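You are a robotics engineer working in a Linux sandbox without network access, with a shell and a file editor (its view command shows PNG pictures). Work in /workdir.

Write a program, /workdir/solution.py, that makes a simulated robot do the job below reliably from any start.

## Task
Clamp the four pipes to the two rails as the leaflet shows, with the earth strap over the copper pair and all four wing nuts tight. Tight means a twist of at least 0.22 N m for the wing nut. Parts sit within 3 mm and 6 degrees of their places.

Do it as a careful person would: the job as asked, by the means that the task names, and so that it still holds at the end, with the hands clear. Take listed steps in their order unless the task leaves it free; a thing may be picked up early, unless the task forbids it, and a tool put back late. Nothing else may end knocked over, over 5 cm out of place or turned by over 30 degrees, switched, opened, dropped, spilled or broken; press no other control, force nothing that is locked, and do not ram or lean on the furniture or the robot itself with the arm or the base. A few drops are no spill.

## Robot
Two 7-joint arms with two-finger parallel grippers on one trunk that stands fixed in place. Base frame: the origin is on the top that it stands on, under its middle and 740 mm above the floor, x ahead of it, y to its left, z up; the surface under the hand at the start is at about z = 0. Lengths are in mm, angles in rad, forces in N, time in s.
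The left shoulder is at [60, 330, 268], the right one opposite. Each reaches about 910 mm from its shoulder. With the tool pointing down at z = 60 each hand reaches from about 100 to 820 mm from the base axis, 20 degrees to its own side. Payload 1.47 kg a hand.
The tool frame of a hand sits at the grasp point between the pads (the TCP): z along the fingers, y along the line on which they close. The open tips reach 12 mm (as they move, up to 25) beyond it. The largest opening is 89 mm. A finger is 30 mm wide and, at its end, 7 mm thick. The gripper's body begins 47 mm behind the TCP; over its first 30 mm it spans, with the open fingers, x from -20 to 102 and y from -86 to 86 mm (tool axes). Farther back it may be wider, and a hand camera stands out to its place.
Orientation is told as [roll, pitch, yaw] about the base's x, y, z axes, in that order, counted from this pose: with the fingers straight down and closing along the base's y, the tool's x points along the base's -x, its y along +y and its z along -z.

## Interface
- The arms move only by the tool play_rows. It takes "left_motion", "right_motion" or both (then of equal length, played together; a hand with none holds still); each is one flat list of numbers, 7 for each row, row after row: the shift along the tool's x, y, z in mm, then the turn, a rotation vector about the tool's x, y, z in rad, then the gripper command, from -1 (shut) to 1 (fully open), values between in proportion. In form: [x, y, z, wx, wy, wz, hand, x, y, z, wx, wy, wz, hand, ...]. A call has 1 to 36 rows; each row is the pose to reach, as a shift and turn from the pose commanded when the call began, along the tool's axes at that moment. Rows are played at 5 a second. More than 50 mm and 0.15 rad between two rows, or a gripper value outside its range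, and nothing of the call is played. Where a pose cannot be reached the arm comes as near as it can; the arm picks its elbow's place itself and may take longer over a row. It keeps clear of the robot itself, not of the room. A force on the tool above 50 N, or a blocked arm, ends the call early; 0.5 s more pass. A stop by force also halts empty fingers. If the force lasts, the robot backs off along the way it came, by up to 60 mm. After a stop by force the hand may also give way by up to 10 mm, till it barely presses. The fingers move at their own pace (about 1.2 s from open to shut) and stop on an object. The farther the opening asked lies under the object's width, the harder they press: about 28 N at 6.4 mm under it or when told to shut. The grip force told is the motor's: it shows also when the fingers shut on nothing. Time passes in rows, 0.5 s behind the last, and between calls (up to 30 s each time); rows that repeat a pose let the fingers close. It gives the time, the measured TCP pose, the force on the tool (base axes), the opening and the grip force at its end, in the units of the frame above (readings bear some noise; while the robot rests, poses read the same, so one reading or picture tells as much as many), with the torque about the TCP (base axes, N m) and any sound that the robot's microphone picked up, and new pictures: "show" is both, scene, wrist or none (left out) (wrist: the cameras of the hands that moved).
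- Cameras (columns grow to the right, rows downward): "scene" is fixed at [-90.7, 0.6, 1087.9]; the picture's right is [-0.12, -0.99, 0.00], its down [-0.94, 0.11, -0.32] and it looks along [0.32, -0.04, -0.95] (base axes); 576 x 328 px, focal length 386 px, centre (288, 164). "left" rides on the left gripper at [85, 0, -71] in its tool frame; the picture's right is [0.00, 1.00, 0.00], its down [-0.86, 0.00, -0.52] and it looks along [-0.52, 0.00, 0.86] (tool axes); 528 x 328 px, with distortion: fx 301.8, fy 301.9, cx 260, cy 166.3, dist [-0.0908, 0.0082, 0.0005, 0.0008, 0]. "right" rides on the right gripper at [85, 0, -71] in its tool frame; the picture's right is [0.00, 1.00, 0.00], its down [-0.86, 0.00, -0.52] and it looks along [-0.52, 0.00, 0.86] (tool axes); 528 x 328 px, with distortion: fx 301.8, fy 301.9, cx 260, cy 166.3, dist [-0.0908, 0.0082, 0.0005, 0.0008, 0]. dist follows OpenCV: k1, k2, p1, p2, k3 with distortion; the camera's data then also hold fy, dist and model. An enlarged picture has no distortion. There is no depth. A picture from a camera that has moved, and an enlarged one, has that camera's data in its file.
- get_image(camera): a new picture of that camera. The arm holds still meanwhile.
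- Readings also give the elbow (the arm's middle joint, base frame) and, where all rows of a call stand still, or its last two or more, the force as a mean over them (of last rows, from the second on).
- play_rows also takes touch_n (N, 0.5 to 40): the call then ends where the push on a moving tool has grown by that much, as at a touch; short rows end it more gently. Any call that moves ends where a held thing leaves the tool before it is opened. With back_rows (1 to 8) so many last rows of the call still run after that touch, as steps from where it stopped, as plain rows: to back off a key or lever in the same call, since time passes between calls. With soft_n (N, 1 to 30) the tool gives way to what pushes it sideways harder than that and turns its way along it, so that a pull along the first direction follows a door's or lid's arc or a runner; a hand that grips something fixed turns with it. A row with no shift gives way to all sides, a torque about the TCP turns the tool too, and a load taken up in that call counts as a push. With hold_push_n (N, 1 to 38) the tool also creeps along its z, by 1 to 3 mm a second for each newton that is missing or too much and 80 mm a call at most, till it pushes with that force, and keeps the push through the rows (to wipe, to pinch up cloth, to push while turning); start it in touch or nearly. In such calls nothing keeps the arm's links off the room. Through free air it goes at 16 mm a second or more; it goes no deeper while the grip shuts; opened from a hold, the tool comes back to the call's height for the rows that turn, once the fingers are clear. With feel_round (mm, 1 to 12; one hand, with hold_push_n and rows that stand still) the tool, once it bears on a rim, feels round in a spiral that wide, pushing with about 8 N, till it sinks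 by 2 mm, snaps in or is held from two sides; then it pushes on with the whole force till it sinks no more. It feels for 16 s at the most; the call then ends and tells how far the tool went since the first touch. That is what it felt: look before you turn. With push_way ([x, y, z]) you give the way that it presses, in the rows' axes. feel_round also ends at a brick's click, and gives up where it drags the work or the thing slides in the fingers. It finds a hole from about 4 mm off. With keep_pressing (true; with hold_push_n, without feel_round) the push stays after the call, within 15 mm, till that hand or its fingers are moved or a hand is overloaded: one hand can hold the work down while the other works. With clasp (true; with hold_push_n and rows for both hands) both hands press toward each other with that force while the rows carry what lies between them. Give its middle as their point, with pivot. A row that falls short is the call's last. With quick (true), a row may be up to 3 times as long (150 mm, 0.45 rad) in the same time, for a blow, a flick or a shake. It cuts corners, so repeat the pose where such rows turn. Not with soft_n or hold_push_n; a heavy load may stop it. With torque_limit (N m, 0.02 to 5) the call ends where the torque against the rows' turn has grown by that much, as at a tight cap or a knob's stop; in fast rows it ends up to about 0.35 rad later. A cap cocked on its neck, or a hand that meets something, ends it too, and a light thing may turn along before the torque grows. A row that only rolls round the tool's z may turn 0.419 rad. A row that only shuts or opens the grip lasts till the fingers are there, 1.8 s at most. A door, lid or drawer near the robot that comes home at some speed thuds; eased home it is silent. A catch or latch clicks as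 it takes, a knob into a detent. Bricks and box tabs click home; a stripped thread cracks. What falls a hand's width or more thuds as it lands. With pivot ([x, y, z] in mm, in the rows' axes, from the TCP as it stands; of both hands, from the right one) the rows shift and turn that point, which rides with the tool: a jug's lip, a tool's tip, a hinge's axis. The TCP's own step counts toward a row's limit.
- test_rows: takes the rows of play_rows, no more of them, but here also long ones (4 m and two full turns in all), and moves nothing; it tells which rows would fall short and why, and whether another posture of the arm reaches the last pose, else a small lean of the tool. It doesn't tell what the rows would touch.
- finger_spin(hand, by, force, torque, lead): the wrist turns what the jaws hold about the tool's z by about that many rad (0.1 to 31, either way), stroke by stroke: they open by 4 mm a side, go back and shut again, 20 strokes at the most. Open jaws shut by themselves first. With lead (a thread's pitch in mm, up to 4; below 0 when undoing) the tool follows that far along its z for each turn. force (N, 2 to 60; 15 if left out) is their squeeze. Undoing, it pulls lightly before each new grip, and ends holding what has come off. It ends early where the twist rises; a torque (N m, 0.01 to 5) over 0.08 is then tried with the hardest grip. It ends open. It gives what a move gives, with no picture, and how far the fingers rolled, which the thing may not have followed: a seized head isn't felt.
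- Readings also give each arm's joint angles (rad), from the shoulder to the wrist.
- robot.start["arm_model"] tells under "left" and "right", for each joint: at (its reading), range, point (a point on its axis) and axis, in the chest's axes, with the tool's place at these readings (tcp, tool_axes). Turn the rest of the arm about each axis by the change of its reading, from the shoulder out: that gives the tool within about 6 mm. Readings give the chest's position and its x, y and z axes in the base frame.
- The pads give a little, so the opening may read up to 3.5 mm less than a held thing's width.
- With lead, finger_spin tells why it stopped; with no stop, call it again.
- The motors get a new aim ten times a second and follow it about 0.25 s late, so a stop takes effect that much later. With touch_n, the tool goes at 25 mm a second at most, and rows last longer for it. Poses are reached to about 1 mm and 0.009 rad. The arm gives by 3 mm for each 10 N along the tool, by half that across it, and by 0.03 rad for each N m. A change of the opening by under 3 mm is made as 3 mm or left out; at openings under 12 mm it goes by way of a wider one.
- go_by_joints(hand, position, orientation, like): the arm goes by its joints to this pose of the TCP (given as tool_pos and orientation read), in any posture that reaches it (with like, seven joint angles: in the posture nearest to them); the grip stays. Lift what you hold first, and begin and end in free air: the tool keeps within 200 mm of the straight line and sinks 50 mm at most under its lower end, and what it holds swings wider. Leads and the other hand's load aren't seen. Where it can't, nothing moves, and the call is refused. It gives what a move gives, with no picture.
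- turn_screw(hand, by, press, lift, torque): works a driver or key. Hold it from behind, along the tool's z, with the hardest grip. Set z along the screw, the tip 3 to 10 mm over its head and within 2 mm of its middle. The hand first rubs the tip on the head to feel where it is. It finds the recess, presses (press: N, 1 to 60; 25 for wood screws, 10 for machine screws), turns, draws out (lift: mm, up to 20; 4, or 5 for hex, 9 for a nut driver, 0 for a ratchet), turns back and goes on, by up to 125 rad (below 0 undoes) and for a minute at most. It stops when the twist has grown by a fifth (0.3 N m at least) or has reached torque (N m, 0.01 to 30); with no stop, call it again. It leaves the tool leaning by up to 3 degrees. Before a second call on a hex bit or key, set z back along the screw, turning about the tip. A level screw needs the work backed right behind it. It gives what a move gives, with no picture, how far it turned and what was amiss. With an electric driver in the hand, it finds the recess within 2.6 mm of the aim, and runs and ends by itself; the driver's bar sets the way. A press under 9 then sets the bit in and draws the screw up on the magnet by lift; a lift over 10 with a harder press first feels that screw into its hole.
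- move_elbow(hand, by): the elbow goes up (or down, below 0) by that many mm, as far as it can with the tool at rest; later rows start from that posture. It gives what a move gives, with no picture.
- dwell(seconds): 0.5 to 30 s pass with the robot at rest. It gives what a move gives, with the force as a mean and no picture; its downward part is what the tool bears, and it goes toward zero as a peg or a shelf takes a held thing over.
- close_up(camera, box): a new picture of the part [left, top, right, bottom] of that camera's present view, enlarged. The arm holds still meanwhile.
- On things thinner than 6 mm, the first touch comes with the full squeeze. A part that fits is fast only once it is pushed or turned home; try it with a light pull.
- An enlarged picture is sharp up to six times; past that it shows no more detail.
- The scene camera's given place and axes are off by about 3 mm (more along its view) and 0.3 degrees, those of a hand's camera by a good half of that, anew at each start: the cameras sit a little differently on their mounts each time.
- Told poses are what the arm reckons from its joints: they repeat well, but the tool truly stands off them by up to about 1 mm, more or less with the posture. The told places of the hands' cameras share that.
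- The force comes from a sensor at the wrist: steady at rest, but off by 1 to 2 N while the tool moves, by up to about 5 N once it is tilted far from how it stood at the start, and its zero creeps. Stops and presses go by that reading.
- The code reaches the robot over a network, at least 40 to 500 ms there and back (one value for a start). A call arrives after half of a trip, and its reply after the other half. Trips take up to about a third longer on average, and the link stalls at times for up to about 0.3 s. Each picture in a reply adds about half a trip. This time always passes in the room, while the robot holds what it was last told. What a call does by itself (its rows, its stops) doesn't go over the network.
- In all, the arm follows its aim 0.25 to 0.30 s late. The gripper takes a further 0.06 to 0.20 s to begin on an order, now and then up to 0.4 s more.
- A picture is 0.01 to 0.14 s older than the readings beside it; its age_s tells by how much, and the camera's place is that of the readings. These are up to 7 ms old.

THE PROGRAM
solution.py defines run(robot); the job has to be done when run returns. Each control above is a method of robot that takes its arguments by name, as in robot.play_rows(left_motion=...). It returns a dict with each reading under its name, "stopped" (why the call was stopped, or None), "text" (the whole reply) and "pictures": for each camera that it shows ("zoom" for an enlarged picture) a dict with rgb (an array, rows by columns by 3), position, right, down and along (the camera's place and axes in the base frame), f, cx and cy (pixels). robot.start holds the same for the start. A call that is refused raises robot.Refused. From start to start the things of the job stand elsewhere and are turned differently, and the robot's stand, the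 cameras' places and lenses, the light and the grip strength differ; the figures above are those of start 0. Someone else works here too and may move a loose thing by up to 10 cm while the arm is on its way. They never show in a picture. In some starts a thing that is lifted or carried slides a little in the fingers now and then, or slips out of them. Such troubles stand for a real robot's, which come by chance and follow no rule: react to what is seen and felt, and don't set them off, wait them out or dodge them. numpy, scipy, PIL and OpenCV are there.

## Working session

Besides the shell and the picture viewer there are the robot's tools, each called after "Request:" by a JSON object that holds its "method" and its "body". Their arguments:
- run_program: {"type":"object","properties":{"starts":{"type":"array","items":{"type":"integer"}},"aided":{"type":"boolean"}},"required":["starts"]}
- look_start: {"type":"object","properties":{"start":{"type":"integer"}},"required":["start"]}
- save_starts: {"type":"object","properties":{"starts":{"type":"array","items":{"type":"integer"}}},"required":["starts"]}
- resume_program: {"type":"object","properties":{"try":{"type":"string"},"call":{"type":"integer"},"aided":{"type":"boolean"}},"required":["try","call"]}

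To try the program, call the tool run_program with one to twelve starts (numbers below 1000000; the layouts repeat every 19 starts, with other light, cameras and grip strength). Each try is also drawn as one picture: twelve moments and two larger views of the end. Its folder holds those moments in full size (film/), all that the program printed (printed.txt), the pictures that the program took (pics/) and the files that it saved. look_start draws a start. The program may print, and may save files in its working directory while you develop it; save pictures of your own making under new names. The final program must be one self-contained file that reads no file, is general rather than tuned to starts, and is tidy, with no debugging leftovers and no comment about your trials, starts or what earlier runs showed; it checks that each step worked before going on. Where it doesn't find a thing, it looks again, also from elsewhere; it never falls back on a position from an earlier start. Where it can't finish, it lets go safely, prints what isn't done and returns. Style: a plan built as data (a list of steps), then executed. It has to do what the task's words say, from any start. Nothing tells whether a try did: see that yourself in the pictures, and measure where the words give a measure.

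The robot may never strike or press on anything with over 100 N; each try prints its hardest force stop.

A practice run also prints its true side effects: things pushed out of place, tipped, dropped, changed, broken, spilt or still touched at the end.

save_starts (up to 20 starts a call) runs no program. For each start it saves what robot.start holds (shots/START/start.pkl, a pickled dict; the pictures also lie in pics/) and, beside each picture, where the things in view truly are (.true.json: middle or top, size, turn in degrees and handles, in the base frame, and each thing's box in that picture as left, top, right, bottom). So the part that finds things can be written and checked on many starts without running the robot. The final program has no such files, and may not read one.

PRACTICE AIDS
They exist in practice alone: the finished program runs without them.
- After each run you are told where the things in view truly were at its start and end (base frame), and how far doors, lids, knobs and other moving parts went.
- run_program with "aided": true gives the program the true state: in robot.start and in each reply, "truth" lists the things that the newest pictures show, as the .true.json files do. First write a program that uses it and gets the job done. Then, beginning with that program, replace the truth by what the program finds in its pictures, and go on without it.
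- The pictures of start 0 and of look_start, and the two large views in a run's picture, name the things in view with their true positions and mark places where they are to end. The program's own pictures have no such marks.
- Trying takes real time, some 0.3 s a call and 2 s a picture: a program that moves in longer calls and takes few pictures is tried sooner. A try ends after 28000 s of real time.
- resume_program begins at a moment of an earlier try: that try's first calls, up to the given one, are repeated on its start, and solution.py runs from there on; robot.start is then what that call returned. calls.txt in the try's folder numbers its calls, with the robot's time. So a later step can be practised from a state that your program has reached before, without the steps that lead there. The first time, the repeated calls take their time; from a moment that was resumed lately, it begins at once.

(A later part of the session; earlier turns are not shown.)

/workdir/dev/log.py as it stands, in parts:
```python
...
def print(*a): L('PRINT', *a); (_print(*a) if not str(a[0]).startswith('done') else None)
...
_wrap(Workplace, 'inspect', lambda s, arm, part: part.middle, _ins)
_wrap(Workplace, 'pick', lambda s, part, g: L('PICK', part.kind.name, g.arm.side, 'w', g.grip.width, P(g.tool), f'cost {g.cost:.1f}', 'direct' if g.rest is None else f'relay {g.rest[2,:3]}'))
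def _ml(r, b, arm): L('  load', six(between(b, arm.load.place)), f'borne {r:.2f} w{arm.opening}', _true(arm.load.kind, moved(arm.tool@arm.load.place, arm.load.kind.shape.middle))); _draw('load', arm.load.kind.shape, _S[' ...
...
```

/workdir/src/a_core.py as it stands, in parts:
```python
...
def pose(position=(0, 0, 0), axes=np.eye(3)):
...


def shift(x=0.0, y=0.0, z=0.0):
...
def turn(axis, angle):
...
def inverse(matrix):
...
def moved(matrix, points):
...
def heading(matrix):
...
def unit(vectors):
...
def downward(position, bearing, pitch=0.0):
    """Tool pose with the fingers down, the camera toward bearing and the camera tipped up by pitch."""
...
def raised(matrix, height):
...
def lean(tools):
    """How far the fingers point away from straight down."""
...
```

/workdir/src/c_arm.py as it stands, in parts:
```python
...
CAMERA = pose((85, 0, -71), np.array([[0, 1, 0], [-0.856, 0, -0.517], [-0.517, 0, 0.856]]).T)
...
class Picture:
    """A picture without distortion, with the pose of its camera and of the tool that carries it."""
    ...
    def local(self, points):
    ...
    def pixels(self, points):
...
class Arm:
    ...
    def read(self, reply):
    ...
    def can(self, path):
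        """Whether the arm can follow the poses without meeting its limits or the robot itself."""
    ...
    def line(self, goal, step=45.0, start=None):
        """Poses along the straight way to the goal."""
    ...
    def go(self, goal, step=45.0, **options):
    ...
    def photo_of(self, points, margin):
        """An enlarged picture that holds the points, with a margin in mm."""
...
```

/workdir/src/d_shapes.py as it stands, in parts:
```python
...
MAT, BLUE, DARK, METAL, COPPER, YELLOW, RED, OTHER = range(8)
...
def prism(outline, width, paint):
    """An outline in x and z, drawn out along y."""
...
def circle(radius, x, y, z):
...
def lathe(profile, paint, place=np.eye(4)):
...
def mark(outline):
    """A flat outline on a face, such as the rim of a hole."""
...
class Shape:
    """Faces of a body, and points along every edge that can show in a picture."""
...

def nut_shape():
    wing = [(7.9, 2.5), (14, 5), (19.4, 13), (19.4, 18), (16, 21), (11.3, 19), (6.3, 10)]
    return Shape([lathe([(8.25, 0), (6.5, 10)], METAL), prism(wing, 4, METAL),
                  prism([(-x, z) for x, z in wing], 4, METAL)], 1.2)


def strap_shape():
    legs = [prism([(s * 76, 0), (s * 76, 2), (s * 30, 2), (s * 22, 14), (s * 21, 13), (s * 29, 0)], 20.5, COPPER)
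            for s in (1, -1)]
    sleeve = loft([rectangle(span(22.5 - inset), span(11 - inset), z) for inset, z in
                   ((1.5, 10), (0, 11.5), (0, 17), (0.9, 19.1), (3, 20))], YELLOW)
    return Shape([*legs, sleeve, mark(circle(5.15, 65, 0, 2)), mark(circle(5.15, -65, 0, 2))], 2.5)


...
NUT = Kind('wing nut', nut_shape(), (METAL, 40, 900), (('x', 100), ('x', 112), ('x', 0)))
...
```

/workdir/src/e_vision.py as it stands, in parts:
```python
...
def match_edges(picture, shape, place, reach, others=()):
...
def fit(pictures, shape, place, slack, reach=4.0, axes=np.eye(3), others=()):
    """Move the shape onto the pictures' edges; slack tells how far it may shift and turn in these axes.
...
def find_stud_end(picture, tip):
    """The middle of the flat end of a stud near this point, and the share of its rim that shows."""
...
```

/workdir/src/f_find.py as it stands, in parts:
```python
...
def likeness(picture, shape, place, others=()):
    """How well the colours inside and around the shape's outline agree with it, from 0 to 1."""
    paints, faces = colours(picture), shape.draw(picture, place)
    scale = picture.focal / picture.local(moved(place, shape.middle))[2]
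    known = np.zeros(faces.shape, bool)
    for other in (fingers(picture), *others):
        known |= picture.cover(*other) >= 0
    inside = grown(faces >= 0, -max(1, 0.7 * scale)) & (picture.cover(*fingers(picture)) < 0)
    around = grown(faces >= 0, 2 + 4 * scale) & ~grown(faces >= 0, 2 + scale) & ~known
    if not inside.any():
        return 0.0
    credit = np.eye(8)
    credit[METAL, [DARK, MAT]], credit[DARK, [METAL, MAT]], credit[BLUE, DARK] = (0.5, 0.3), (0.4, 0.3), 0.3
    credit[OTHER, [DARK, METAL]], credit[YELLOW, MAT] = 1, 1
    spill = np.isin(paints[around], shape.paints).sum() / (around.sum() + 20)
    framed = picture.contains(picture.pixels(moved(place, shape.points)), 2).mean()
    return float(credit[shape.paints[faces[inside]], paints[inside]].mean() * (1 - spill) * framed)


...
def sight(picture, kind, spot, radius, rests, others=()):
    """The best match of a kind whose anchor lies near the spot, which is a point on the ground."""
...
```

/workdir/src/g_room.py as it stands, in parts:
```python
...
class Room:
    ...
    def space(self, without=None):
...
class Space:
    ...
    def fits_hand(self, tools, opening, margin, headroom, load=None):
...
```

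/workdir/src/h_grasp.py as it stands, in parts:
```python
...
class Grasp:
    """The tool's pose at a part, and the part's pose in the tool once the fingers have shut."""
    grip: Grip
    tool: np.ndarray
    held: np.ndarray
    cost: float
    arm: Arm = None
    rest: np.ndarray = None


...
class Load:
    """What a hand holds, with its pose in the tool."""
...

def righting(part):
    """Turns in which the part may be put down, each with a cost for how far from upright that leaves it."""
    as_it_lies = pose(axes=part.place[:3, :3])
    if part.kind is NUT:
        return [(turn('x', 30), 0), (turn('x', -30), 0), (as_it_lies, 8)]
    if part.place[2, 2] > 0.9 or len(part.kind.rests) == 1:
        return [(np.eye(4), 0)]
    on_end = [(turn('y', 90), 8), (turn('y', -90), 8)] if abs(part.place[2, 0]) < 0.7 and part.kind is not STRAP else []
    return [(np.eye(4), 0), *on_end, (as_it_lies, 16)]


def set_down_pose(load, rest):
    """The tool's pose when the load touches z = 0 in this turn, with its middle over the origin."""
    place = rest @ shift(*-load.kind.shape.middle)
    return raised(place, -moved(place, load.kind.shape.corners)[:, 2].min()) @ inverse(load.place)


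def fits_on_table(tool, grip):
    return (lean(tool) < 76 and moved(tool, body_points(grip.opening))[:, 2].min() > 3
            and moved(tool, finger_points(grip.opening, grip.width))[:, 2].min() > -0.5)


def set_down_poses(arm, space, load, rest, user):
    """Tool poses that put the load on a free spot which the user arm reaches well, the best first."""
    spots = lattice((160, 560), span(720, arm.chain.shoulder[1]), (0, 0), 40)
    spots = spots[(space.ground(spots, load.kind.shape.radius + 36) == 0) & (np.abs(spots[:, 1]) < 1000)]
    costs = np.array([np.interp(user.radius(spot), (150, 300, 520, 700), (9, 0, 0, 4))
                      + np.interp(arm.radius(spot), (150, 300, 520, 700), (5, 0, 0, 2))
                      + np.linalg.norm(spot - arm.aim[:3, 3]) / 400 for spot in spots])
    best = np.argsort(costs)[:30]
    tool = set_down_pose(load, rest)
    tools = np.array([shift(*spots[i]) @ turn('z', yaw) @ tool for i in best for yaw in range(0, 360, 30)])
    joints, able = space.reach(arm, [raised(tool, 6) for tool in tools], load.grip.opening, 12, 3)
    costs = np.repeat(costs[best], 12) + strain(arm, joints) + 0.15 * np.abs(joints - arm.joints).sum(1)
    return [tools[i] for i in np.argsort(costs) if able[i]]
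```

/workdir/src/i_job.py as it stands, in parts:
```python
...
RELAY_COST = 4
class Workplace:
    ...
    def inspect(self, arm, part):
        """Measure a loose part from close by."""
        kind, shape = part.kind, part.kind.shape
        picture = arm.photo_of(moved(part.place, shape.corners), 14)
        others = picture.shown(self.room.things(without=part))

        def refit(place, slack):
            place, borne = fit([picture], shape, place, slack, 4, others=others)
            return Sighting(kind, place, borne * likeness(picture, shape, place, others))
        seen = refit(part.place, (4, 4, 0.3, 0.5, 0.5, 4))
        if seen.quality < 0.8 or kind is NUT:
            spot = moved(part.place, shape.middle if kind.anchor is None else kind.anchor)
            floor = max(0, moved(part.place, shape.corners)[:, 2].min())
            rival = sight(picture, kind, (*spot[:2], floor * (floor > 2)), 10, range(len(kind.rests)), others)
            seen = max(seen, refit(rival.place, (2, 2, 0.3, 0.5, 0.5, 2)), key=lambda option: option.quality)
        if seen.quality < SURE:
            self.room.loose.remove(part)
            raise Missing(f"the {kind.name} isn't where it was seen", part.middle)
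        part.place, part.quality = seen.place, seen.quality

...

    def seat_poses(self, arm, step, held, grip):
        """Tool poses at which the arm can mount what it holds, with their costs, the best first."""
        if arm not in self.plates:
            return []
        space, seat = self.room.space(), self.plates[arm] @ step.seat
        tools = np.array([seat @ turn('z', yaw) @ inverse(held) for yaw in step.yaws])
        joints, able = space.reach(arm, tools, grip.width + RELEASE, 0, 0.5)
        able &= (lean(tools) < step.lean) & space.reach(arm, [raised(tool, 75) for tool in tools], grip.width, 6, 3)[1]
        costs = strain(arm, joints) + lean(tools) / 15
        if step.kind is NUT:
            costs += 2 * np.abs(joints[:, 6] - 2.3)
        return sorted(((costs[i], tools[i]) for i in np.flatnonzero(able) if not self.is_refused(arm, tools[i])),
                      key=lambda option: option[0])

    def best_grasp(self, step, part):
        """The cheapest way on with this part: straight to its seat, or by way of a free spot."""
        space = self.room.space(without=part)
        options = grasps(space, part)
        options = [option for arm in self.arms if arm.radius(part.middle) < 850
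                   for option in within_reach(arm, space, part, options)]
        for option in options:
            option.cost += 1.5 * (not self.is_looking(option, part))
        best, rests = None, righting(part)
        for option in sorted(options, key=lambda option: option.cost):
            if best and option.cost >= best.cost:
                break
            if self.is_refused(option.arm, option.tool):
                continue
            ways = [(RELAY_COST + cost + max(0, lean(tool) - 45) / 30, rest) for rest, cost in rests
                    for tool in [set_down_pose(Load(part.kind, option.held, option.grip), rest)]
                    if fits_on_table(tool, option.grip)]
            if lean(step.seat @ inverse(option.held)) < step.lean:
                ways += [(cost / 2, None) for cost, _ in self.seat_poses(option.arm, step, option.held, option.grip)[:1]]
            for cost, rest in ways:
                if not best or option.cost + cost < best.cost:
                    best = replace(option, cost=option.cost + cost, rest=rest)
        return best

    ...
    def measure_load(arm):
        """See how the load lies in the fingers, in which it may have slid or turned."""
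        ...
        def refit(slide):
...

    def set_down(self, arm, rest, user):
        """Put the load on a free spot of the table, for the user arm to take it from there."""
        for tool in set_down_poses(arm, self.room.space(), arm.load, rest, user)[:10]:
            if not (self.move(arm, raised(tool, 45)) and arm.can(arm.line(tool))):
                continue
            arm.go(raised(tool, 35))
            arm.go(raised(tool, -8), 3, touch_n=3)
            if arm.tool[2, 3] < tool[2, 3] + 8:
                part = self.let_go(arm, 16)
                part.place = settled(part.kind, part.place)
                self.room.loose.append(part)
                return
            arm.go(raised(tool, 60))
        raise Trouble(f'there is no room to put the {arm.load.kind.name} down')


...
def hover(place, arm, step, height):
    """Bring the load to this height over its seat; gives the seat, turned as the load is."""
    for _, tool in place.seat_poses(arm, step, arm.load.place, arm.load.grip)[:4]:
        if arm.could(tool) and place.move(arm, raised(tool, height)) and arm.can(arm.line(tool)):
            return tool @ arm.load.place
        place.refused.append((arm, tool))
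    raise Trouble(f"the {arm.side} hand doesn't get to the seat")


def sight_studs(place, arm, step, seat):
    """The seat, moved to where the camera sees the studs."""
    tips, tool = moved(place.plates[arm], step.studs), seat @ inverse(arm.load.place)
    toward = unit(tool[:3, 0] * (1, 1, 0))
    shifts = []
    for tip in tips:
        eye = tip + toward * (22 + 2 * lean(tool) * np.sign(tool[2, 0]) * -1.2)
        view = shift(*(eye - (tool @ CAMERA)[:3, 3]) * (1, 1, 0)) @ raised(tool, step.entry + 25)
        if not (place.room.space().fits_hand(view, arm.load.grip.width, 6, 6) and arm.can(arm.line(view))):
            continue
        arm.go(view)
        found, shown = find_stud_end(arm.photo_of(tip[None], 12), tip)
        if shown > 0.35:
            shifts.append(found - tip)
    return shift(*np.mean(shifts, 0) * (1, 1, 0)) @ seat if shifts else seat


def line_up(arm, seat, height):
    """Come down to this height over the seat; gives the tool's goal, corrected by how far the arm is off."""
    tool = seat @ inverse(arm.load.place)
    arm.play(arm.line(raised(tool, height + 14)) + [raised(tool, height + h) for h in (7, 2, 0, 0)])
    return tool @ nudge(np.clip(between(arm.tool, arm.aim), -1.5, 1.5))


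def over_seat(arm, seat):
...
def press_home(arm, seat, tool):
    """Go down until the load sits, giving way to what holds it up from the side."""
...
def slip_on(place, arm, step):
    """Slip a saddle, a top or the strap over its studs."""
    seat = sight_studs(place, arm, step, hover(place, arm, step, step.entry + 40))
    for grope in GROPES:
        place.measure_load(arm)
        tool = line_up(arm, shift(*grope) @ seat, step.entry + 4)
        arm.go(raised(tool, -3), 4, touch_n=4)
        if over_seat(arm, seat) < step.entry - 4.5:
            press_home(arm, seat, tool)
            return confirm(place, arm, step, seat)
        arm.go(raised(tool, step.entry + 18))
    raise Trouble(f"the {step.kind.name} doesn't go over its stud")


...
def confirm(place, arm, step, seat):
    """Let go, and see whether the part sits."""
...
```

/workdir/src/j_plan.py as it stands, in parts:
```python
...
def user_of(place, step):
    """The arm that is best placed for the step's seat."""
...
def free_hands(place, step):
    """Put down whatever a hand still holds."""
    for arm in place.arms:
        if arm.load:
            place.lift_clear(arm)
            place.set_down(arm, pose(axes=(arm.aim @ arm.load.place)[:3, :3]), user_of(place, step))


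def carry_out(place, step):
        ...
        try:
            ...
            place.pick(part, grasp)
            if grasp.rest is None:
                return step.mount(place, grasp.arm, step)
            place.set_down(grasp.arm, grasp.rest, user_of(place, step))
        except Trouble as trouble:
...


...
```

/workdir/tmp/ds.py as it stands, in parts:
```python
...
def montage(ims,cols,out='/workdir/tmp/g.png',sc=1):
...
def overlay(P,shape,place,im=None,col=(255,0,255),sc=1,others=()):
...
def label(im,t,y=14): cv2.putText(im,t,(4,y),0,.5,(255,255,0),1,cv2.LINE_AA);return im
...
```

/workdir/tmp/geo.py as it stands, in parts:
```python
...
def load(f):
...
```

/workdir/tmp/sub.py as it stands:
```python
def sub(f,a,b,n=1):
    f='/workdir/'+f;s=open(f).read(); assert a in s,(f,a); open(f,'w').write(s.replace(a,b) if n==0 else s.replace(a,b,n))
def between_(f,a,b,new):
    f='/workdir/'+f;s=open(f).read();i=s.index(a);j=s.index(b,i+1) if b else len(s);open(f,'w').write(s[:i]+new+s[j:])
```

```bash
cd /workdir; f=runs/026_start2/log.txt; grep -n -B14 "stays 62" $f | cut -c1-200; grep -E "confirm|seated|stud" $f | cut -c1-130 | head -50; grep -A32 "done: earth" $f | cut -c1-260
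```

```text
26-[130|107] PRINT done: small saddle on the far rail
27-[133|109]    test right hand would fall short: row 1 (row 1: the arm would meet the robot's body; short by 219.0 mm and 0.838 rad; another posture of the arm reaches the last pose)
28-[143|115] inspect large saddle [441.2 -56.4  13. ] moved [ 0.2  1.4 -0.4] q0.98 up1.00 true [ 0.2 -0.4 -1. ] y108.0 t0
29-[143|116] PICK large saddle right w 30.0 [441.2 -56.4  35.3] b108 l0 cost 1.3 direct
30-[148|119]     play r {'touch_n': 4} [441.  -56.5  35.9] F [ 0.3  0.1 -0.1] Tz 0.01 w 45.6 q7 -1.237 
31-[151|122]   load [-0.9  0.2 -0.5 -0.   0.8  0. ] borne 0.95 w30.0 true [-0.1 -1.4 -1.3] y108.0 t0
32-[155|128]   stud [-0.9  0.4  0. ] 0.78
33-[155|129]   load [-0.   0.  -0.1  0.   0.  -0. ] borne 0.99 w30.0 true [-0.4 -1.4 -1.7] y90.0 t1
34-[157|130]   lineup [-0.7  0.1 -0.   0.  -0.2 -0.1] over 71.7
35-[159|131]     play r {'touch_n': 4} [274.6 135.  120.1] F [ 0.3 -0.4 -0.2] Tz 0.01 w 30.0 q7 -0.436 ['stopped in row 5 (right hand): the force on the tool changed by as much as was asked; the ']
36-[160|132]     play r {'touch_n': 5} [274.7 135.  120.1] F [ 0.2 -0.1  0.5] Tz 0.01 w 30.0 q7 -0.436 ['stopped in row 3 (right hand): the force on the tool changed by as much as was asked; the ']
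37-[161|133]     play r {'touch_n': 7} [274.7 134.8 119.9] F [ 0.1 -0.6  0.6] Tz 0.01 w 30.0 q7 -0.436 ['stopped in row 3 (right hand): the force on the tool changed by as much as was asked; the ']
38-[162|134]     play r {'touch_n': 9} [274.8 134.7 119.8] F [ 0.1 -1.2  1. ] Tz 0.01 w 30.0 q7 -0.435 ['stopped in row 3 (right hand): the force on the tool changed by as much as was asked; the ']
39-[163|135]     play r {'touch_n': 12} [275.4 135.6 120.4] F [0.8 0.3 0.9] Tz 0.0 w 30.0 q7 -0.436 ['stopped in row 3 (right hand): the force on the tool changed by as much as was asked; the ']
40:[163|135] PRINT large saddle on the near rail: the large saddle stays 62 mm over its seat
[93|70]   stud [-0.1 -0.1  0. ] 0.73
[100|74]   seated 1.1 [ 0.   0.  -0.3]
[103|79]   confirm [-0.1  0.  -0.7 -0.1 -0.3  0. ] 0.96 true [ 0.5  1.6 -0.1] y-90.0 t0
[120|99]   stud [-0.2 -0.2  0. ] 0.72
[127|102]   seated -0.7 [0.1 0.4 0.8]
[130|107]   confirm [-0.3 -0.3 -0.7 -0.1 -0.4  0. ] 0.97 true [ 0.3  1.7 -0.2] y90.0 t0
[155|128]   stud [-0.9  0.4  0. ] 0.78
[186|158]   stud [-0.9  0.   0. ] 0.77
[196|164]   seated -1.1 [-0.1  0.5  0.4]
[199|169]   confirm [ 0.5 -1.  -1.3 -0.2  0.4 -0.2] 0.97 true [-0.5 -1.3 -0.6] y90.0 t0
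[213|185]   stud [-0.9  0.2  0. ] 0.76
[245|218]   stud [-0.9  0.1  0. ] 0.77
[253|222]   seated -0.5 [-1.1 -0.9  3.7]
[256|227]   confirm [-0.1 -0.1 -1.3  0.1 -0.4  0.1] 0.96 true [ 0.5 -1.1 -0.6] y90.0 t0
[279|246]   seated -0.1 [ 0.3  0.  -1.2]
[282|251]   confirm [-0.7  0.1  0.1 -0.2 -0.3 -0.3] 0.90 true [0.6 0.9 0.6] y-90.0 t90
[301|269]   seated -0.4 [0.1 0.5 0.7]
[305|274]   confirm [-0.7 -0.  -0.4  0.  -0.4  0.1] 0.92 true [ 0.6 -0.1  0.5] y-90.0 t90
[326|292]   seated 0.1 [0.2 0.1 0.6]
[329|297]   confirm [ 0.5  0.3  0.2 -0.   0.2  0. ] 0.94 true [ 0.7 -0.3  0.5] y-90.0 t90
[350|315]   seated -0.0 [0.3 0.  0.7]
[353|320]   confirm [-0.6 -0.   0.3  0.1 -0.3  0.1] 0.95 true [0.8 0.7 0.5] y-90.0 t90
[368|337]   stud [-0.2 -0.1  0. ] 0.73
[373|340]   seated -0.4 [0.1 0.2 0.7]
[375|345]   confirm [-0.6 -0.7  0.2 -0.   0.9 -0.1] 0.85 true [-0.6  0.6  0.8] y90.0 t0
[390|362]   stud [-0.4 -0.4  0. ] 0.73
[395|365]   seated -1.1 [0.  0.2 0.7]
[399|370]   confirm [-0.2 -0.6 -0.2 -0.3  0.9 -0.2] 0.82 true [ 0.2 -0.4  0.7] y-90.0 t0
[418|388]   stud [-0.9  0.2  0. ] 0.72
[423|391]   seated -0.7 [0.  0.6 2.1]
[427|396]   confirm [-0.4  0.2 -0.8  0.1  0.7  0.3] 0.92 true [-0.5 -0.1  1.3] y-90.0 t0
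[441|413]   stud [-1.1  0.1  0. ] 0.73
[446|416]   seated -1.0 [0.5 0.7 0. ]
[449|421]   confirm [ 1.1 -0.  -0.2  0.1 -0.8 -0.1] 0.92 true [-0.8 -1.1  1.3] y90.0 t0
[469|440]   stud [-0.1 -0.4  0. ] 0.47
[470|443]   stud [ 0.6 -0.9  0. ] 0.51
[474|446]   seated -1.3 [ 0.6 -0.3 -0.1]
[477|451]   confirm [-0.2  0.2 -1.4 -0.1  0.6 -0.1] 0.77 true [-0.1  0.2  1.3] y180.0 t0
[477|451] PRINT done: earth strap over the copper pair
[482|453]    test right hand would fall short: row 1 (row 1: the arm would meet the robot's body; short by 541.0 mm and 1.484 rad; another posture of the arm reaches the last pose)
[491|457] inspect wing nut [169.  110.8   5.7] moved [-2.  -1.3 -0.6] q0.61 up-0.38 true [-1.  -1.2 -1.3] y152.0 t100
[491|458] PICK wing nut right w 39 [173.  118.1  24.7] b62 l0 cost 13.2 relay [ 0.   0.9 -0.4]
[496|461]     play r {'touch_n': 2} [173.  118.4  23.5] F [0.8 0.2 0.9] Tz 0.02 w 47.5 q7 0.265 ['stopped in row 8 (right hand): the force on the tool changed by as much as was asked; the ']
[500|465]   load [  0.1  -3.9   0.  -15.1   0.2   0.1] borne 0.78 w38.9 true [-1.7 -3.  -2.5] y153.0 t101
[500|465] PRINT wing nut on the near small top: there is no room to put the wing nut down
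[506|469]     play r {'touch_n': 3} [165.  118.5  24.7] F [0.5 0.9 0.3] Tz 0.01 w 38.9 q7 0.29 ['stopped in row 15 (right hand): the force on the tool changed by as much as was asked; the']
[508|471] SET DOWN [160.5 110.5   6.3]
[510|474] inspect wing nut [162.6 111.    6.3] moved [2.1 0.6 0. ] q0.62 up-0.17 true [-0.4 -1.  -0.7] y153.0 t100
[510|475] PICK wing nut right w 39 [166.2 119.1  24.7] b66 l0 cost 5.9 relay [0.  0.5 0.9]
[516|478]     play r {'touch_n': 4} [166.7 118.8  25.1] F [ 0.4  0.8 -0.5] Tz 0.01 w 48.4 q7 0.202 
[519|481]   load [ 0.3  1.  -0.1 -0.1  0.1  0.1] borne 0.47 w38.9 true [ 0.3  0.2 -0.1] y152.0 t99
[529|487]     play r {'touch_n': 3} [387.  -89.9  27.6] F [2.5 1.6 1.9] Tz -0.29 w 38.9 q7 3.061 ['stopped in row 14 (right hand): the force on the tool changed by as much as was asked; the']
[532|489] SET DOWN [400.7 -89.5  10.5]
[546|497] PRINT wing nut on the near small top: the wing nut isn't where it was seen
[546|497] SEARCH wing nut [400.7 -89.5  10.5]
[559|504] found [([212.0, 14.0, 6.0], np.float64(0.87), -0.2), ([559.0, 33.0, 6.0], np.float64(0.49), -0.2), ([110.0, 167.0, 6.0], np.float64(0.91), -0.2), ([192.0, 258.0, 6.0], np.float64(0.91), -0.2), ([113.0, 544.0, 6.0], np.float64(0.46), -0.2), ([342.0, 8
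[574|512] PRINT wing nut on the near small top: the wing nut isn't where it was seen
[574|512] SEARCH wing nut [394.  -90.2  10.5]
[587|519] found [([212.0, 14.0, 6.0], np.float64(0.87), -0.2), ([559.0, 33.0, 6.0], np.float64(0.49), -0.2), ([110.0, 167.0, 6.0], np.float64(0.91), -0.2), ([192.0, 258.0, 6.0], np.float64(0.91), -0.2), ([113.0, 544.0, 6.0], np.float64(0.46), -0.2), ([342.0, 8
[604|527] PRINT wing nut on the near small top: the wing nut isn't where it was seen
[604|527] SEARCH wing nut [394.6 -89.8  10.5]
[616|534] found [([212.0, 14.0, 6.0], np.float64(0.87), -0.2), ([559.0, 33.0, 6.0], np.float64(0.49), -0.2), ([110.0, 167.0, 6.0], np.float64(0.91), -0.2), ([192.0, 258.0, 6.0], np.float64(0.91), -0.2), ([113.0, 544.0, 6.0], np.float64(0.46), -0.2), ([342.0, 8
[630|542] PRINT wing nut on the near small top: the wing nut isn't where it was seen
[630|542] SEARCH wing nut [394.  -89.7  10.5]
[641|549] found [([212.0, 14.0, 6.0], np.float64(0.87), -0.2), ([559.0, 33.0, 6.0], np.float64(0.49), -0.2), ([110.0, 167.0, 6.0], np.float64(0.91), -0.2), ([192.0, 258.0, 6.0], np.float64(0.91), -0.2), ([113.0, 544.0, 6.0], np.float64(0.46), -0.2), ([342.0, 8
[657|557] PRINT wing nut on the near small top: the wing nut isn't where it was seen
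[657|557] SEARCH wing nut [394.  -89.8  10.5]
[671|564] found [([212.0, 14.0, 6.0], np.float64(0.87), -0.2), ([559.0, 33.0, 6.0], np.float64(0.49), -0.2), ([110.0, 167.0, 6.0], np.float64(0.91), -0.2), ([192.0, 258.0, 6.0], np.float64(0.91), -0.2), ([113.0, 544.0, 6.0], np.float64(0.46), -0.2), ([342.0, 8
[687|572] PRINT wing nut on the near small top: the wing nut isn't where it was seen
[687|572] SEARCH wing nut [394.1 -89.7  10.5]
[701|579] found [([212.0, 14.0, 6.0], np.float64(0.87), -0.2), ([559.0, 33.0, 6.0], np.float64(0.49), -0.2), ([110.0, 167.0, 6.0], np.float64(0.91), -0.2), ([192.0, 258.0, 6.0], np.float64(0.91), -0.2), ([113.0, 544.0, 6.0], np.float64(0.46), -0.2), ([342.0, 8
```

```bash
cd /workdir; d=runs/026_start2; python3 - <<'E'
exec(open('/workdir/tmp/ds.py').read())
pp={p['n']:p for p in pickle.load(open('runs/026_start2/pics.pkl','rb'))}
ims=[]
for n in (122,128,440,457,465,474,481,497,512):
    f=glob.glob(f'runs/026_start2/v{n:04d}_*')
    im=cv2.imread(f[0])[:,:,::-1].copy() if f else pp[n]['pic']['rgb'].copy()
    ims.append(label(im,str(n)))
montage(ims,3)
E
```

```text
(no output)
```

View /workdir/tmp/g.png

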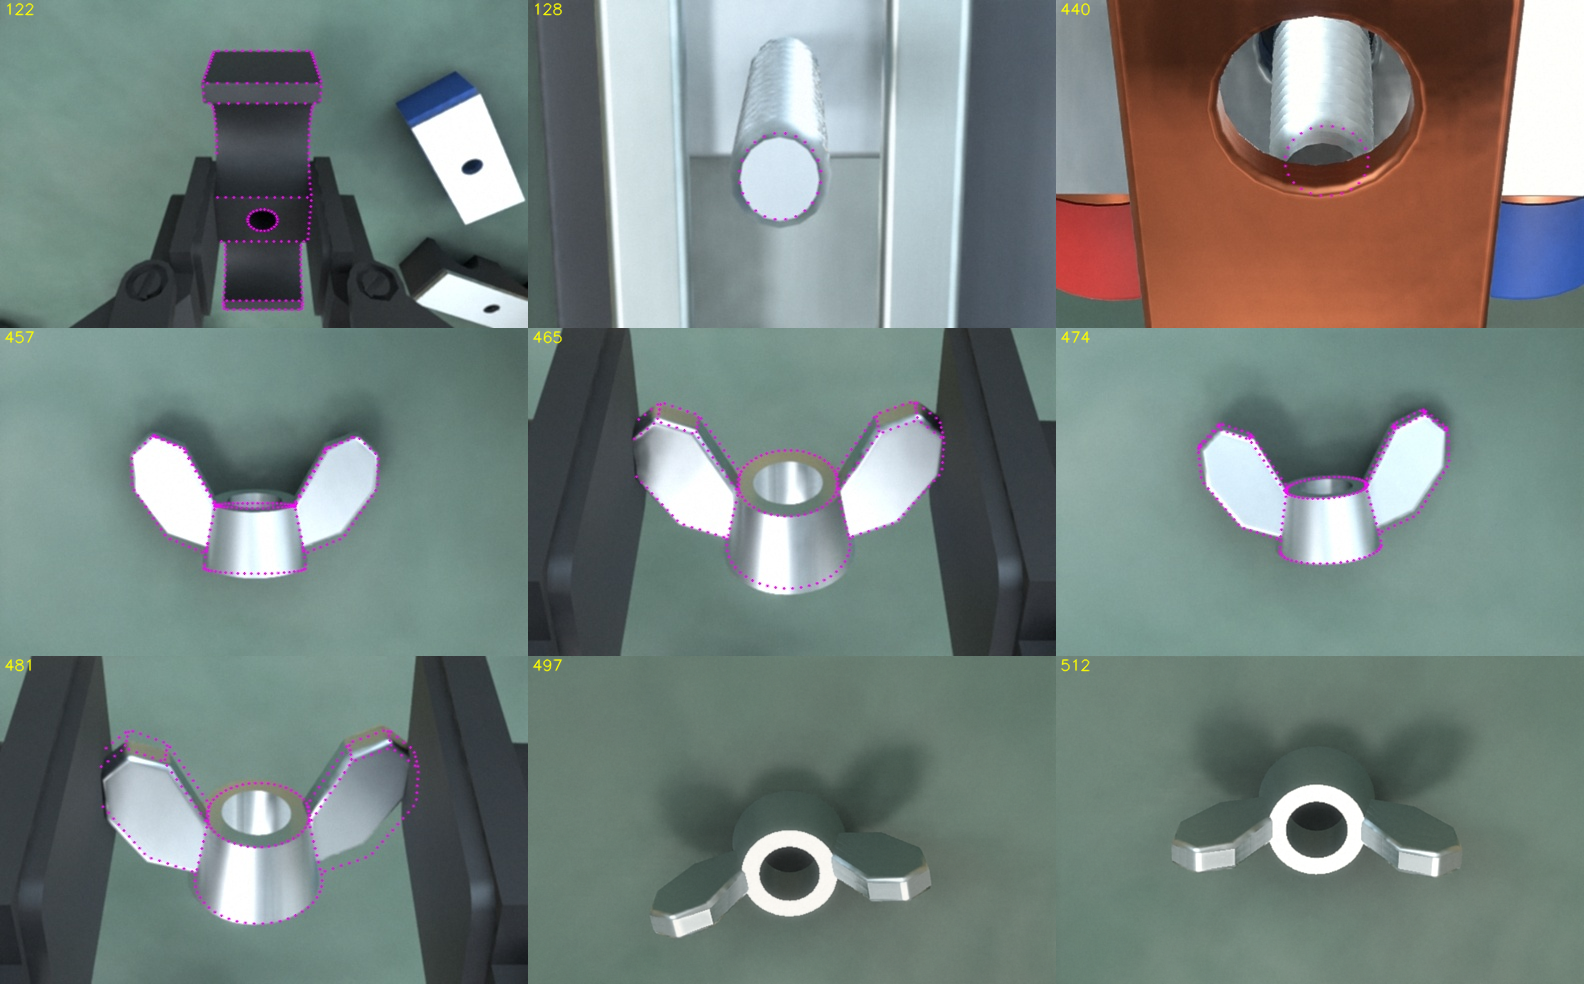

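```bash
cd /workdir; cat > tmp/t_nut.py <<'E'
exec(open('/workdir/tmp/ds.py').read())
def pics(run):
    out={}
    for p in pickle.load(open(glob.glob(f'/workdir/runs/{run}*/pics.pkl')[0],'rb')):
        p['P']=Picture(p['pic'],p['opening'],p['mount']);out[p['n']]=p
    return out
def crop(P,shape,place,sc=2,R=24,others=()):
    im=overlay(P,shape,place,sc=sc,others=others);c=(P.pixels(moved(place,shape.middle))*sc).astype(int);r=int(R*P.focal/P.local(moved(place,shape.middle))[2]*sc)
    im=cv2.copyMakeBorder(im,r,r,r,r,0);return cv2.resize(im[c[1]+r//4:c[1]+2*r-r//4,c[0]:c[0]+2*r],(520,390),interpolation=cv2.INTER_AREA)
E
cat > tmp/t6.py <<'E'
exec(open('/workdir/tmp/t_nut.py').read())
pp=pics('026_start2');ims=[]
def nut2(h=10,top=6.5,base=8.25,th=4,hole=3.65):
    wing=[(7.9, 2.5), (14, 5), (19.4, 13), (19.4, 18), (16, 21), (11.3, 19), (6.3, 10)]
    return Shape([lathe([(base, 0), (top, h)], METAL), prism(wing, th, METAL),prism([(-x, z) for x, z in wing], th, METAL),mark(circle(hole,0,0,h)),mark(circle(hole,0,0,0)[::-1])], 0.6)
S=nut2();NUT.shape=S
for n,rest,spot in ((457,0,(169,111,0)),(474,0,(162,111,0)),(497,2,(394,-90,0)),(512,2,(394,-90,0))):
    P=pp[n]['P'];s=sight(P,NUT,spot,8,(rest,));print(n,s.quality,s.middle,s.place[2,:3],fit([P],S,s.place,(.1,)*6,.5)[1],likeness(P,S,s.place))
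    ims.append(crop(P,S,s.place,3))
for n in (465,481):
    P=pp[n]['P'];pl,b=fit([P],S,pp[n]['place'],(3,3,3,5,5,5),2);print(b,inverse(P.tool)@pl);ims.append(crop(P,S,pl,3))
montage(ims,3)
E
python3 tmp/t6.py
```

```text
457 0.6023495071554223 [169.5  111.69   6.22] [ 0.    0.98 -0.17] 0.6512630552837684 0.9608242779122798
474 0.5711496081747474 [162.63 110.95   6.27] [-0.    0.98 -0.17] 0.5999462197385771 0.9603989406660279
497 0.30982655376162205 [395.29 -88.99  10.52] [ 0. -0.  1.] 0.6108062310806043 0.5547408829174664
512 0.32169829510004916 [395.02 -89.07  10.52] [-0. -0.  1.] 0.6002647812040153 0.5536969311496263
0.7539306993807463 [[ -0.01   0.12   0.99 -18.89]
 [ -1.     0.01  -0.01  -0.06]
 [ -0.01  -0.99   0.12  17.79]
 [  0.     0.     0.     1.  ]]
0.6816880110819099 [[  0.04   0.11   0.99 -19.86]
 [ -0.99   0.13   0.03  -0.81]
 [ -0.13  -0.99   0.11  17.51]
 [  0.     0.     0.     1.  ]]
```

View /workdir/tmp/g.png

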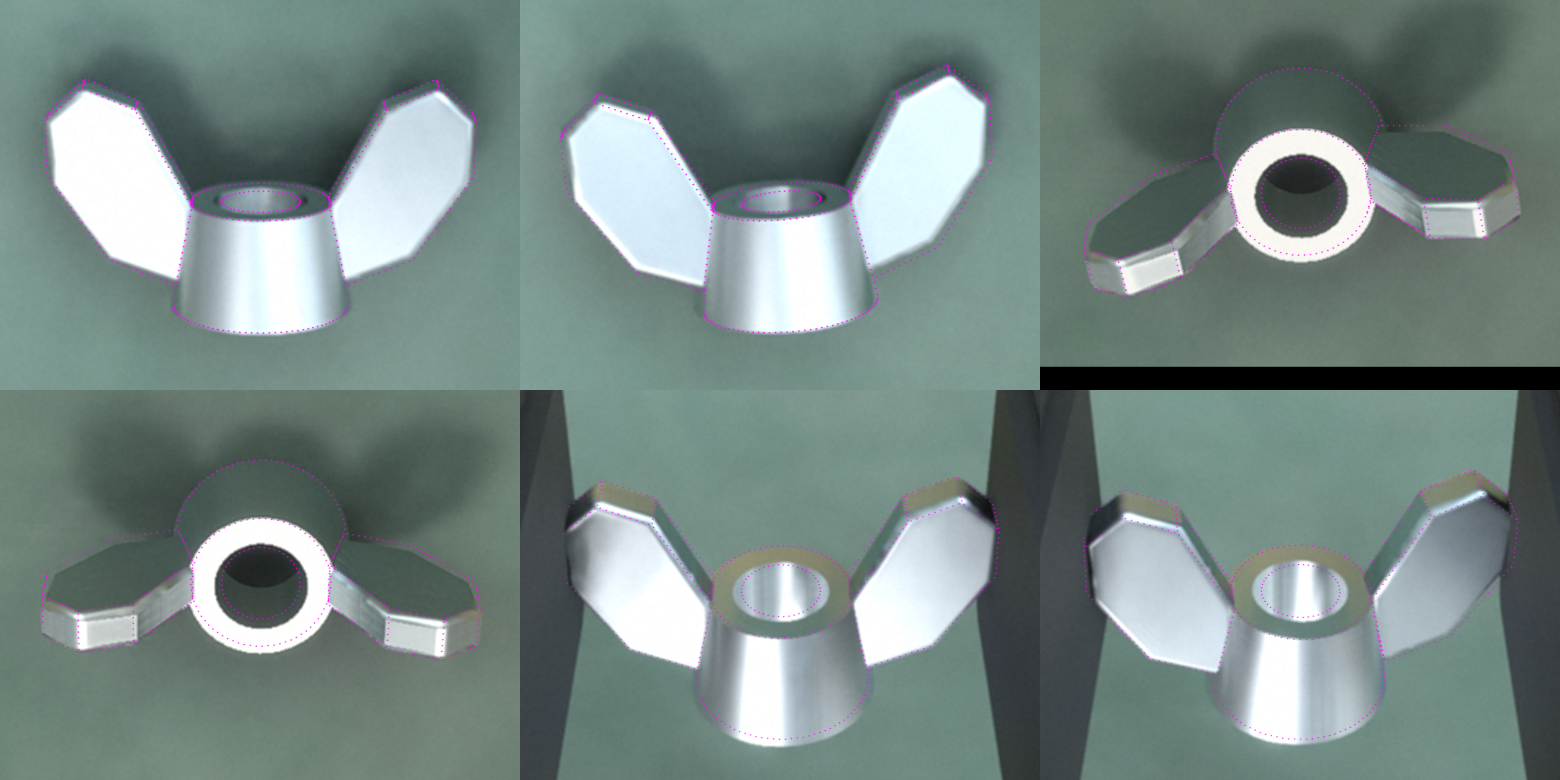

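```bash
cd /workdir; cat > tmp/t6.py <<'E'
exec(open('/workdir/tmp/t_nut.py').read())
pp=pics('026_start2');ims=[]
def nut2(v,sp=.8):
    h,top,base,th,hole=v[:5];wing=[tuple(w) for w in np.reshape(v[5:],(-1,2))]
    return Shape([lathe([(base, 0), (top, h)], METAL), prism(wing, th, METAL),prism([(-x, z) for x, z in wing], th, METAL),mark(circle(hole,0,0,h)),mark(circle(hole,0,0,0)[::-1])], sp)
v=np.array([10.6,6.6,8.5,4,4.15,7.9, 2.5,14, 5,19.4, 13,19.4, 18,16, 21,11.3, 19,6.3, 10.4])
S=nut2(v);NUT.shape=S;items=[]
for n,rest,spot in ((457,0,(169,111,0)),(474,0,(162,111,0)),(497,2,(394,-90,0)),(512,2,(394,-90,0))):
    P=pp[n]['P'];items.append([P,sight(P,NUT,spot,8,(rest,)).place])
for n in (465,481):
    P=pp[n]['P'];items.append([P,fit([P],S,pp[n]['place'],(3,3,3,5,5,5),2)[0]])
def score(S):
    t=0
    for P,pl in items:
        m=match_edges(P,S,pl,.5);t+=m.votes.sum()/m.length/ (P.focal/P.local(pl[:3,3])[2]/max(2,.5*P.focal/P.local(pl[:3,3])[2]))**2
    return t/len(items)
for it in range(4):
    S=nut2(v)
    for k in items: k[1]=fit([k[0]],S,k[1],(2,2,.5,2,2,2),1)[0]
    b=score(S)
    for i in range(len(v)):
        if i==3: continue
        for d in (.2,-.2,.1,-.1):
            w=v.copy();w[i]+=d;s=score(nut2(w))
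            if s>b+1e-4: v,b=w,s
    print(b,v)
S=nut2(v)
for P,pl in items: ims.append(crop(P,S,pl,3));print(fit([P],S,pl,(1,)*6,1)[1],pl[2,:],)
montage(ims,3)
E
python3 tmp/t6.py
```

```text
0.5615681725547879 [10.5   6.9   8.5   4.    4.35  7.9   2.8  13.7   5.3  19.1  13.   19.1  18.3  16.   21.   11.3  19.    6.3  10.5 ]
0.6070184567534916 [10.4   6.9   8.5   4.    4.35  7.9   3.1  13.4   5.5  18.8  12.7  19.1  18.4  16.   21.1  11.2  19.    6.3  10.5 ]
0.6305817132582473 [10.4   6.9   8.5   4.    4.35  7.8   3.3  13.7   5.6  18.8  12.6  19.1  18.4  16.1  21.1  11.2  19.    6.3  10.5 ]
0.6438848786971313 [10.4   6.9   8.5   4.    4.35  7.8   3.3  13.8   5.6  18.7  12.5  19.1  18.1  16.1  21.1  11.2  19.    6.3  10.5 ]
0.8456335977579962 [ 0.01  0.98 -0.18  8.  ]
0.9020684248781451 [ 0.08  0.98 -0.17  7.  ]
0.8575616792447747 [ 0.01  0.02  1.   -0.03]
0.8791163010686098 [-0.    0.01  1.    0.06]
0.9518693080307865 [ 0.01  0.98 -0.18 54.93]
0.9547365098894843 [ 0.16  0.98 -0.15 54.62]
```

View /workdir/tmp/g.png

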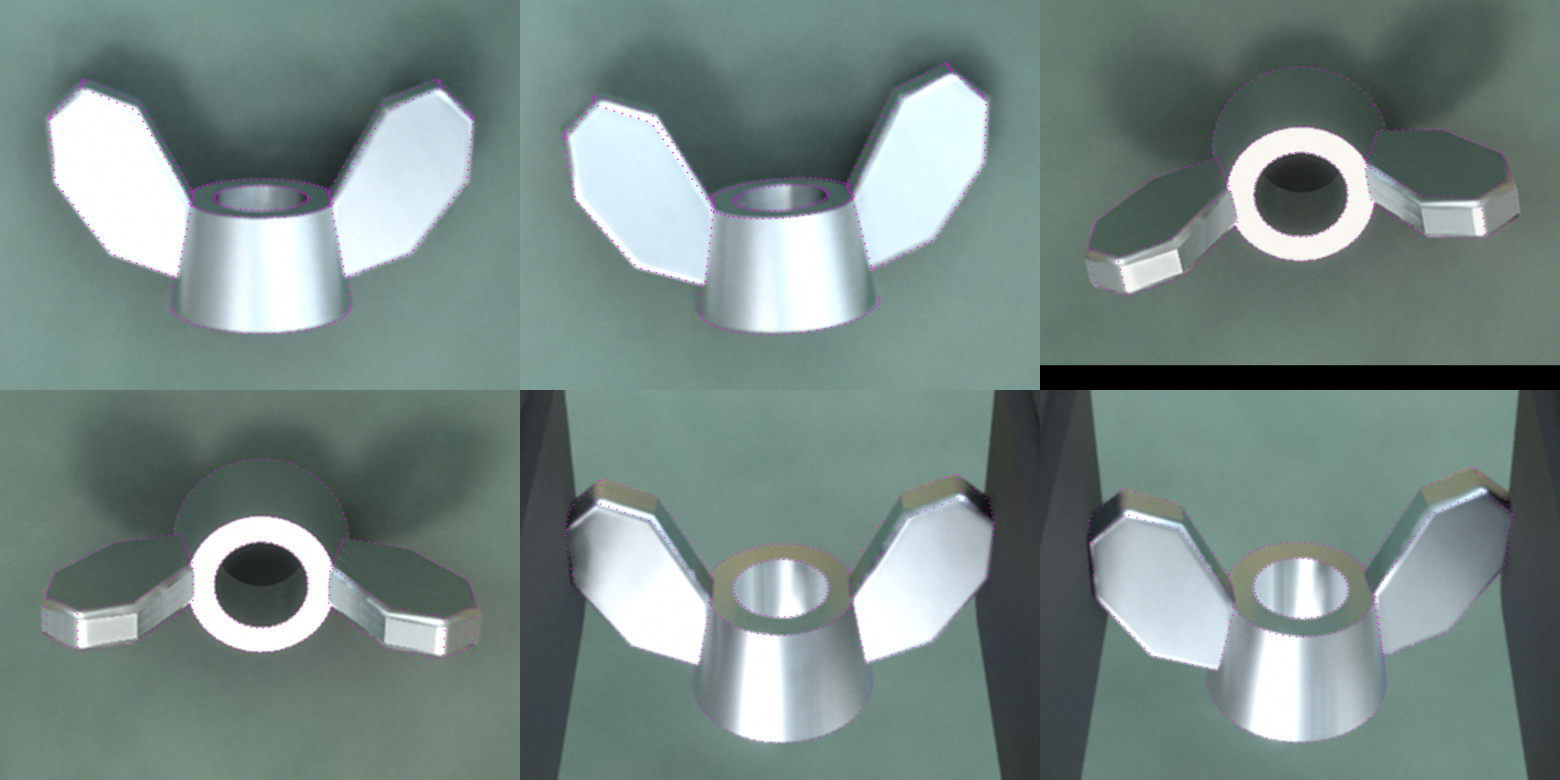

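```bash
cd /workdir; python3 - <<'E'
exec(open('/workdir/tmp/sub.py').read())
between_('src/d_shapes.py','def nut_shape','def strap_shape','''def nut_shape():
    wing = [(7.8, 3.3), (13.8, 5.6), (18.8, 12.5), (19.2, 18.1), (16.1, 21.1), (11.2, 19), (6.3, 10.5)]
    return Shape([lathe([(8.5, 0), (6.9, 10.4)], METAL), *(prism([(s * x, z) for x, z in wing], 4, METAL) for s in (1, -1)),
                  mark(circle(4.35, 0, 0, 10.4)), mark(circle(4.35, 0, 0, 0)[::-1])], 1.2)


''')
sub('src/f_find.py','''    spill = np.isin''','''    normals, ray = shape.normals @ place[:3, :3].T, unit(moved(place, shape.middle) - picture.eye)
    mirrors_mat = (shape.paints == METAL) & (ray[2] - 2 * (normals @ ray) * normals[:, 2] < -0.1)
    credits = np.where(mirrors_mat[:, None], np.maximum(credit[METAL], 0.9 * np.isin(range(8), (MAT, DARK))),
                       credit[shape.paints])
    spill = np.isin''')
sub('src/f_find.py','credit[shape.paints[faces[inside]], paints[inside]]','credits[faces[inside], paints[inside]]')
sub('src/i_job.py','refit(rival.place, (2, 2, 0.3, 0.5, 0.5, 2))','refit(rival.place, (2, 2, 0.5, 3, 3, 2))')
between_('src/h_grasp.py','def righting','def set_down_pose','''def righting(kind, place):
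    """Turns in which a part may be put down, each with a cost for how far from upright that leaves it.

    A nut may be let go tipped: it falls onto its base by itself.
    """
    as_it_is = pose(axes=place[:3, :3])
    if kind is NUT:
        return [*((turn('x', side * tip), max(0, tip - 30) / 5) for tip in (0, 24, 28, 32, 36, 40) for side in (1, -1)),
                (as_it_is, 8)]
    on_end = [(turn('y', side * 90), 8) for side in (1, -1) if abs(place[2, 0]) < 0.7 and len(kind.rests) > 3]
    return [(np.eye(4), 0), *on_end, (as_it_is, 16)]


''')
sub('src/h_grasp.py','lean(tool) < 76','lean(tool) < 73')
sub('src/h_grasp.py','''    rest: np.ndarray = None
''','''    direct: bool = False
''')
sub('src/h_grasp.py','''def set_down_poses(arm, space, load, rest, user):
    """Tool poses that put the load on a free spot which the user arm reaches well, the best first."""
''','''def ways_down(load, place):
    """Tool poses that put a load, which was taken in this pose, on the table at the origin; with their costs."""
    ways = [(cost, set_down_pose(load, rest)) for rest, cost in righting(load.kind, place)]
    return [(cost + max(0, lean(tool) - 45) / 30, tool) for cost, tool in ways if fits_on_table(tool, load.grip)]


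def set_down_poses(arm, space, tool, user):
    """That tool pose at free spots which the user arm reaches well, the best first."""
    load = arm.load
''')
sub('src/h_grasp.py','''    tool = set_down_pose(load, rest)
    tools =''','''    tools =''')
sub('src/i_job.py','best, rests = None, righting(part)','best = None')
between_('src/i_job.py','            ways = [(RELAY_COST','        return best','''            load = Load(part.kind, option.held, option.grip)
            ways = [(RELAY_COST + cost, False) for cost, _ in ways_down(load, option.tool @ option.held)[:1]]
            if lean(step.seat @ inverse(option.held)) < step.lean:
                ways += [(cost / 2, True) for cost, _ in self.seat_poses(option.arm, step, load)[:1]]
            for cost, direct in ways:
                if not best or option.cost + cost < best.cost:
                    best = replace(option, cost=option.cost + cost, direct=direct)
''')
sub('src/i_job.py','def seat_poses(self, arm, step, held, grip)','def seat_poses(self, arm, step, load)')
sub('src/i_job.py','''        space, seat = self.room.space(), self.plates[arm] @ step.seat
        tools = np.array([seat @ turn('z', yaw) @ inverse(held) for''','''        space, seat, grip = self.room.space(), self.plates[arm] @ step.seat, load.grip
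        tools = np.array([seat @ turn('z', yaw) @ inverse(load.place) for''')
sub('src/i_job.py','place.seat_poses(arm, step, arm.load.place, arm.load.grip)','place.seat_poses(arm, step, arm.load)')
sub('src/i_job.py','''    def set_down(self, arm, rest, user):
        """Put the load on a free spot of the table, for the user arm to take it from there."""
        for tool in set_down_poses(arm, self.room.space(), arm.load, rest, user)[:10]:
''','''    def set_down(self, arm, user):
        """Put the load on a free spot of the table, for the user arm to take it from there."""
        load = arm.load
        ways = [tool for _, tool in ways_down(load, arm.aim @ load.place)]
        ways.append(set_down_pose(load, downward((0, 0, 0), 0) @ pose(axes=load.place[:3, :3])))
        for tool in (tool for way in ways for tool in set_down_poses(arm, self.room.space(), way, user)[:4]):
''')
sub('src/j_plan.py','place.set_down(arm, pose(axes=(arm.aim @ arm.load.place)[:3, :3]), user_of(place, step))','place.set_down(arm, user_of(place, step))')
sub('src/j_plan.py','if grasp.rest is None:','if grasp.direct:')
sub('src/j_plan.py','place.set_down(grasp.arm, grasp.rest, user_of','place.set_down(grasp.arm, user_of')
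sub('dev/log.py',"'direct' if g.rest is None else f'relay {g.rest[2,:3]}'","'direct' if g.direct else 'relay'")
sub('src/i_job.py','< step.entry - 4.5:','< step.entry - 8:')
between_('src/i_job.py','def sight_studs','def line_up','''def sight_studs(place, arm, step, seat):
    """The seat, moved to where the camera sees the studs from both sides of the load."""
    tips, tool = moved(place.plates[arm], step.studs), seat @ inverse(arm.load.place)
    above = raised(tool, step.entry + 25)
    shifts = []
    for tip, side in zip(tips[[0, -1]], (1, -1)):
        eye = (above @ CAMERA)[:3, 3]
        ray = tool[:3, :3] @ (-0.17, 0.22 * side, 1)
        view = shift(*(tip - ray * (tip[2] - eye[2]) / ray[2] - eye)) @ above
        if place.room.space().fits_hand(view, arm.load.grip.width, 6, 6, arm.load) and arm.can(arm.line(view)):
            arm.go(view)
            found, shown = find_stud_end(arm.photo_of(tip[None], 12), tip)
            if shown > 0.45:
                shifts.append(found - tip)
    return shift(*np.mean(shifts, 0)) @ seat if shifts else seat


''')
E
cat > dev/probe.py <<'E'

def slip_on(place, arm, step):
    seat = sight_studs(place, arm, step, hover(place, arm, step, step.entry + 40))
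    place.measure_load(arm)
    ok=[]
    for ax in (0,1):
        res=[]
        for d in np.arange(-2.4,2.41,.4):
            g=np.zeros(2);g[ax]=d
            tool = line_up(arm, shift(*g) @ seat, step.entry + 4)
            arm.go(raised(tool, step.entry-12), 4, touch_n=4)
            h=over_seat(arm, seat)-step.entry;act=((arm.tool@arm.load.place)[:2,3]-seat[:2,3])
            res.append(f"{act[ax]:.1f}:{'ok' if h<-9 else f'X{h:.0f}'}({arm.force[ax]:.0f})")
            if h<-9: ok.append(g)
            arm.go(raised(tool, step.entry + 18))
        print('PROBE',step.name,arm.side,f'b{heading(arm.aim):.0f}','xy'[ax],' '.join(res))
    tool = line_up(arm, shift(*np.mean(ok,0)*2) @ seat, step.entry + 4)
    arm.go(raised(tool, -3), 4, touch_n=4)
    press_home(arm, seat, tool)
    return confirm(place, arm, step, seat)
_mp=make_plan
def make_plan(): return _mp()[:3]
E
tmp/mk.sh log probe; python3 tmp/t_det.py 0 5 8
```

```text
1961 solution.py
0 11 s; 1.00 0.88; 0.85 0.69 |0.06; 0.90 0.87 |0.25; 0.86 0.85 |0.17; 0.91; 0.96 |0.01; 0.98 0.97 |0.09; 0.90; 0.96 0.90 0.89 0.76 |0.67
5 9 s; 1.00 0.96 |0.00; 0.86 0.60 |0.21; 0.91 0.88; 0.85 0.83 |0.22; 0.88; 0.95 |0.02; 0.98 0.97 |0.29; 0.65; 0.92 0.91 0.90 0.73 |0.41
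8 10 s; 0.94 0.88; 0.81 0.80 |0.34; 0.85 0.83 |0.14; 0.85 0.84 |0.17; 0.72; 0.90 |0.02; 0.88 0.87 |0.27; 0.85; 0.88 0.81 0.80 0.74 |0.40
```

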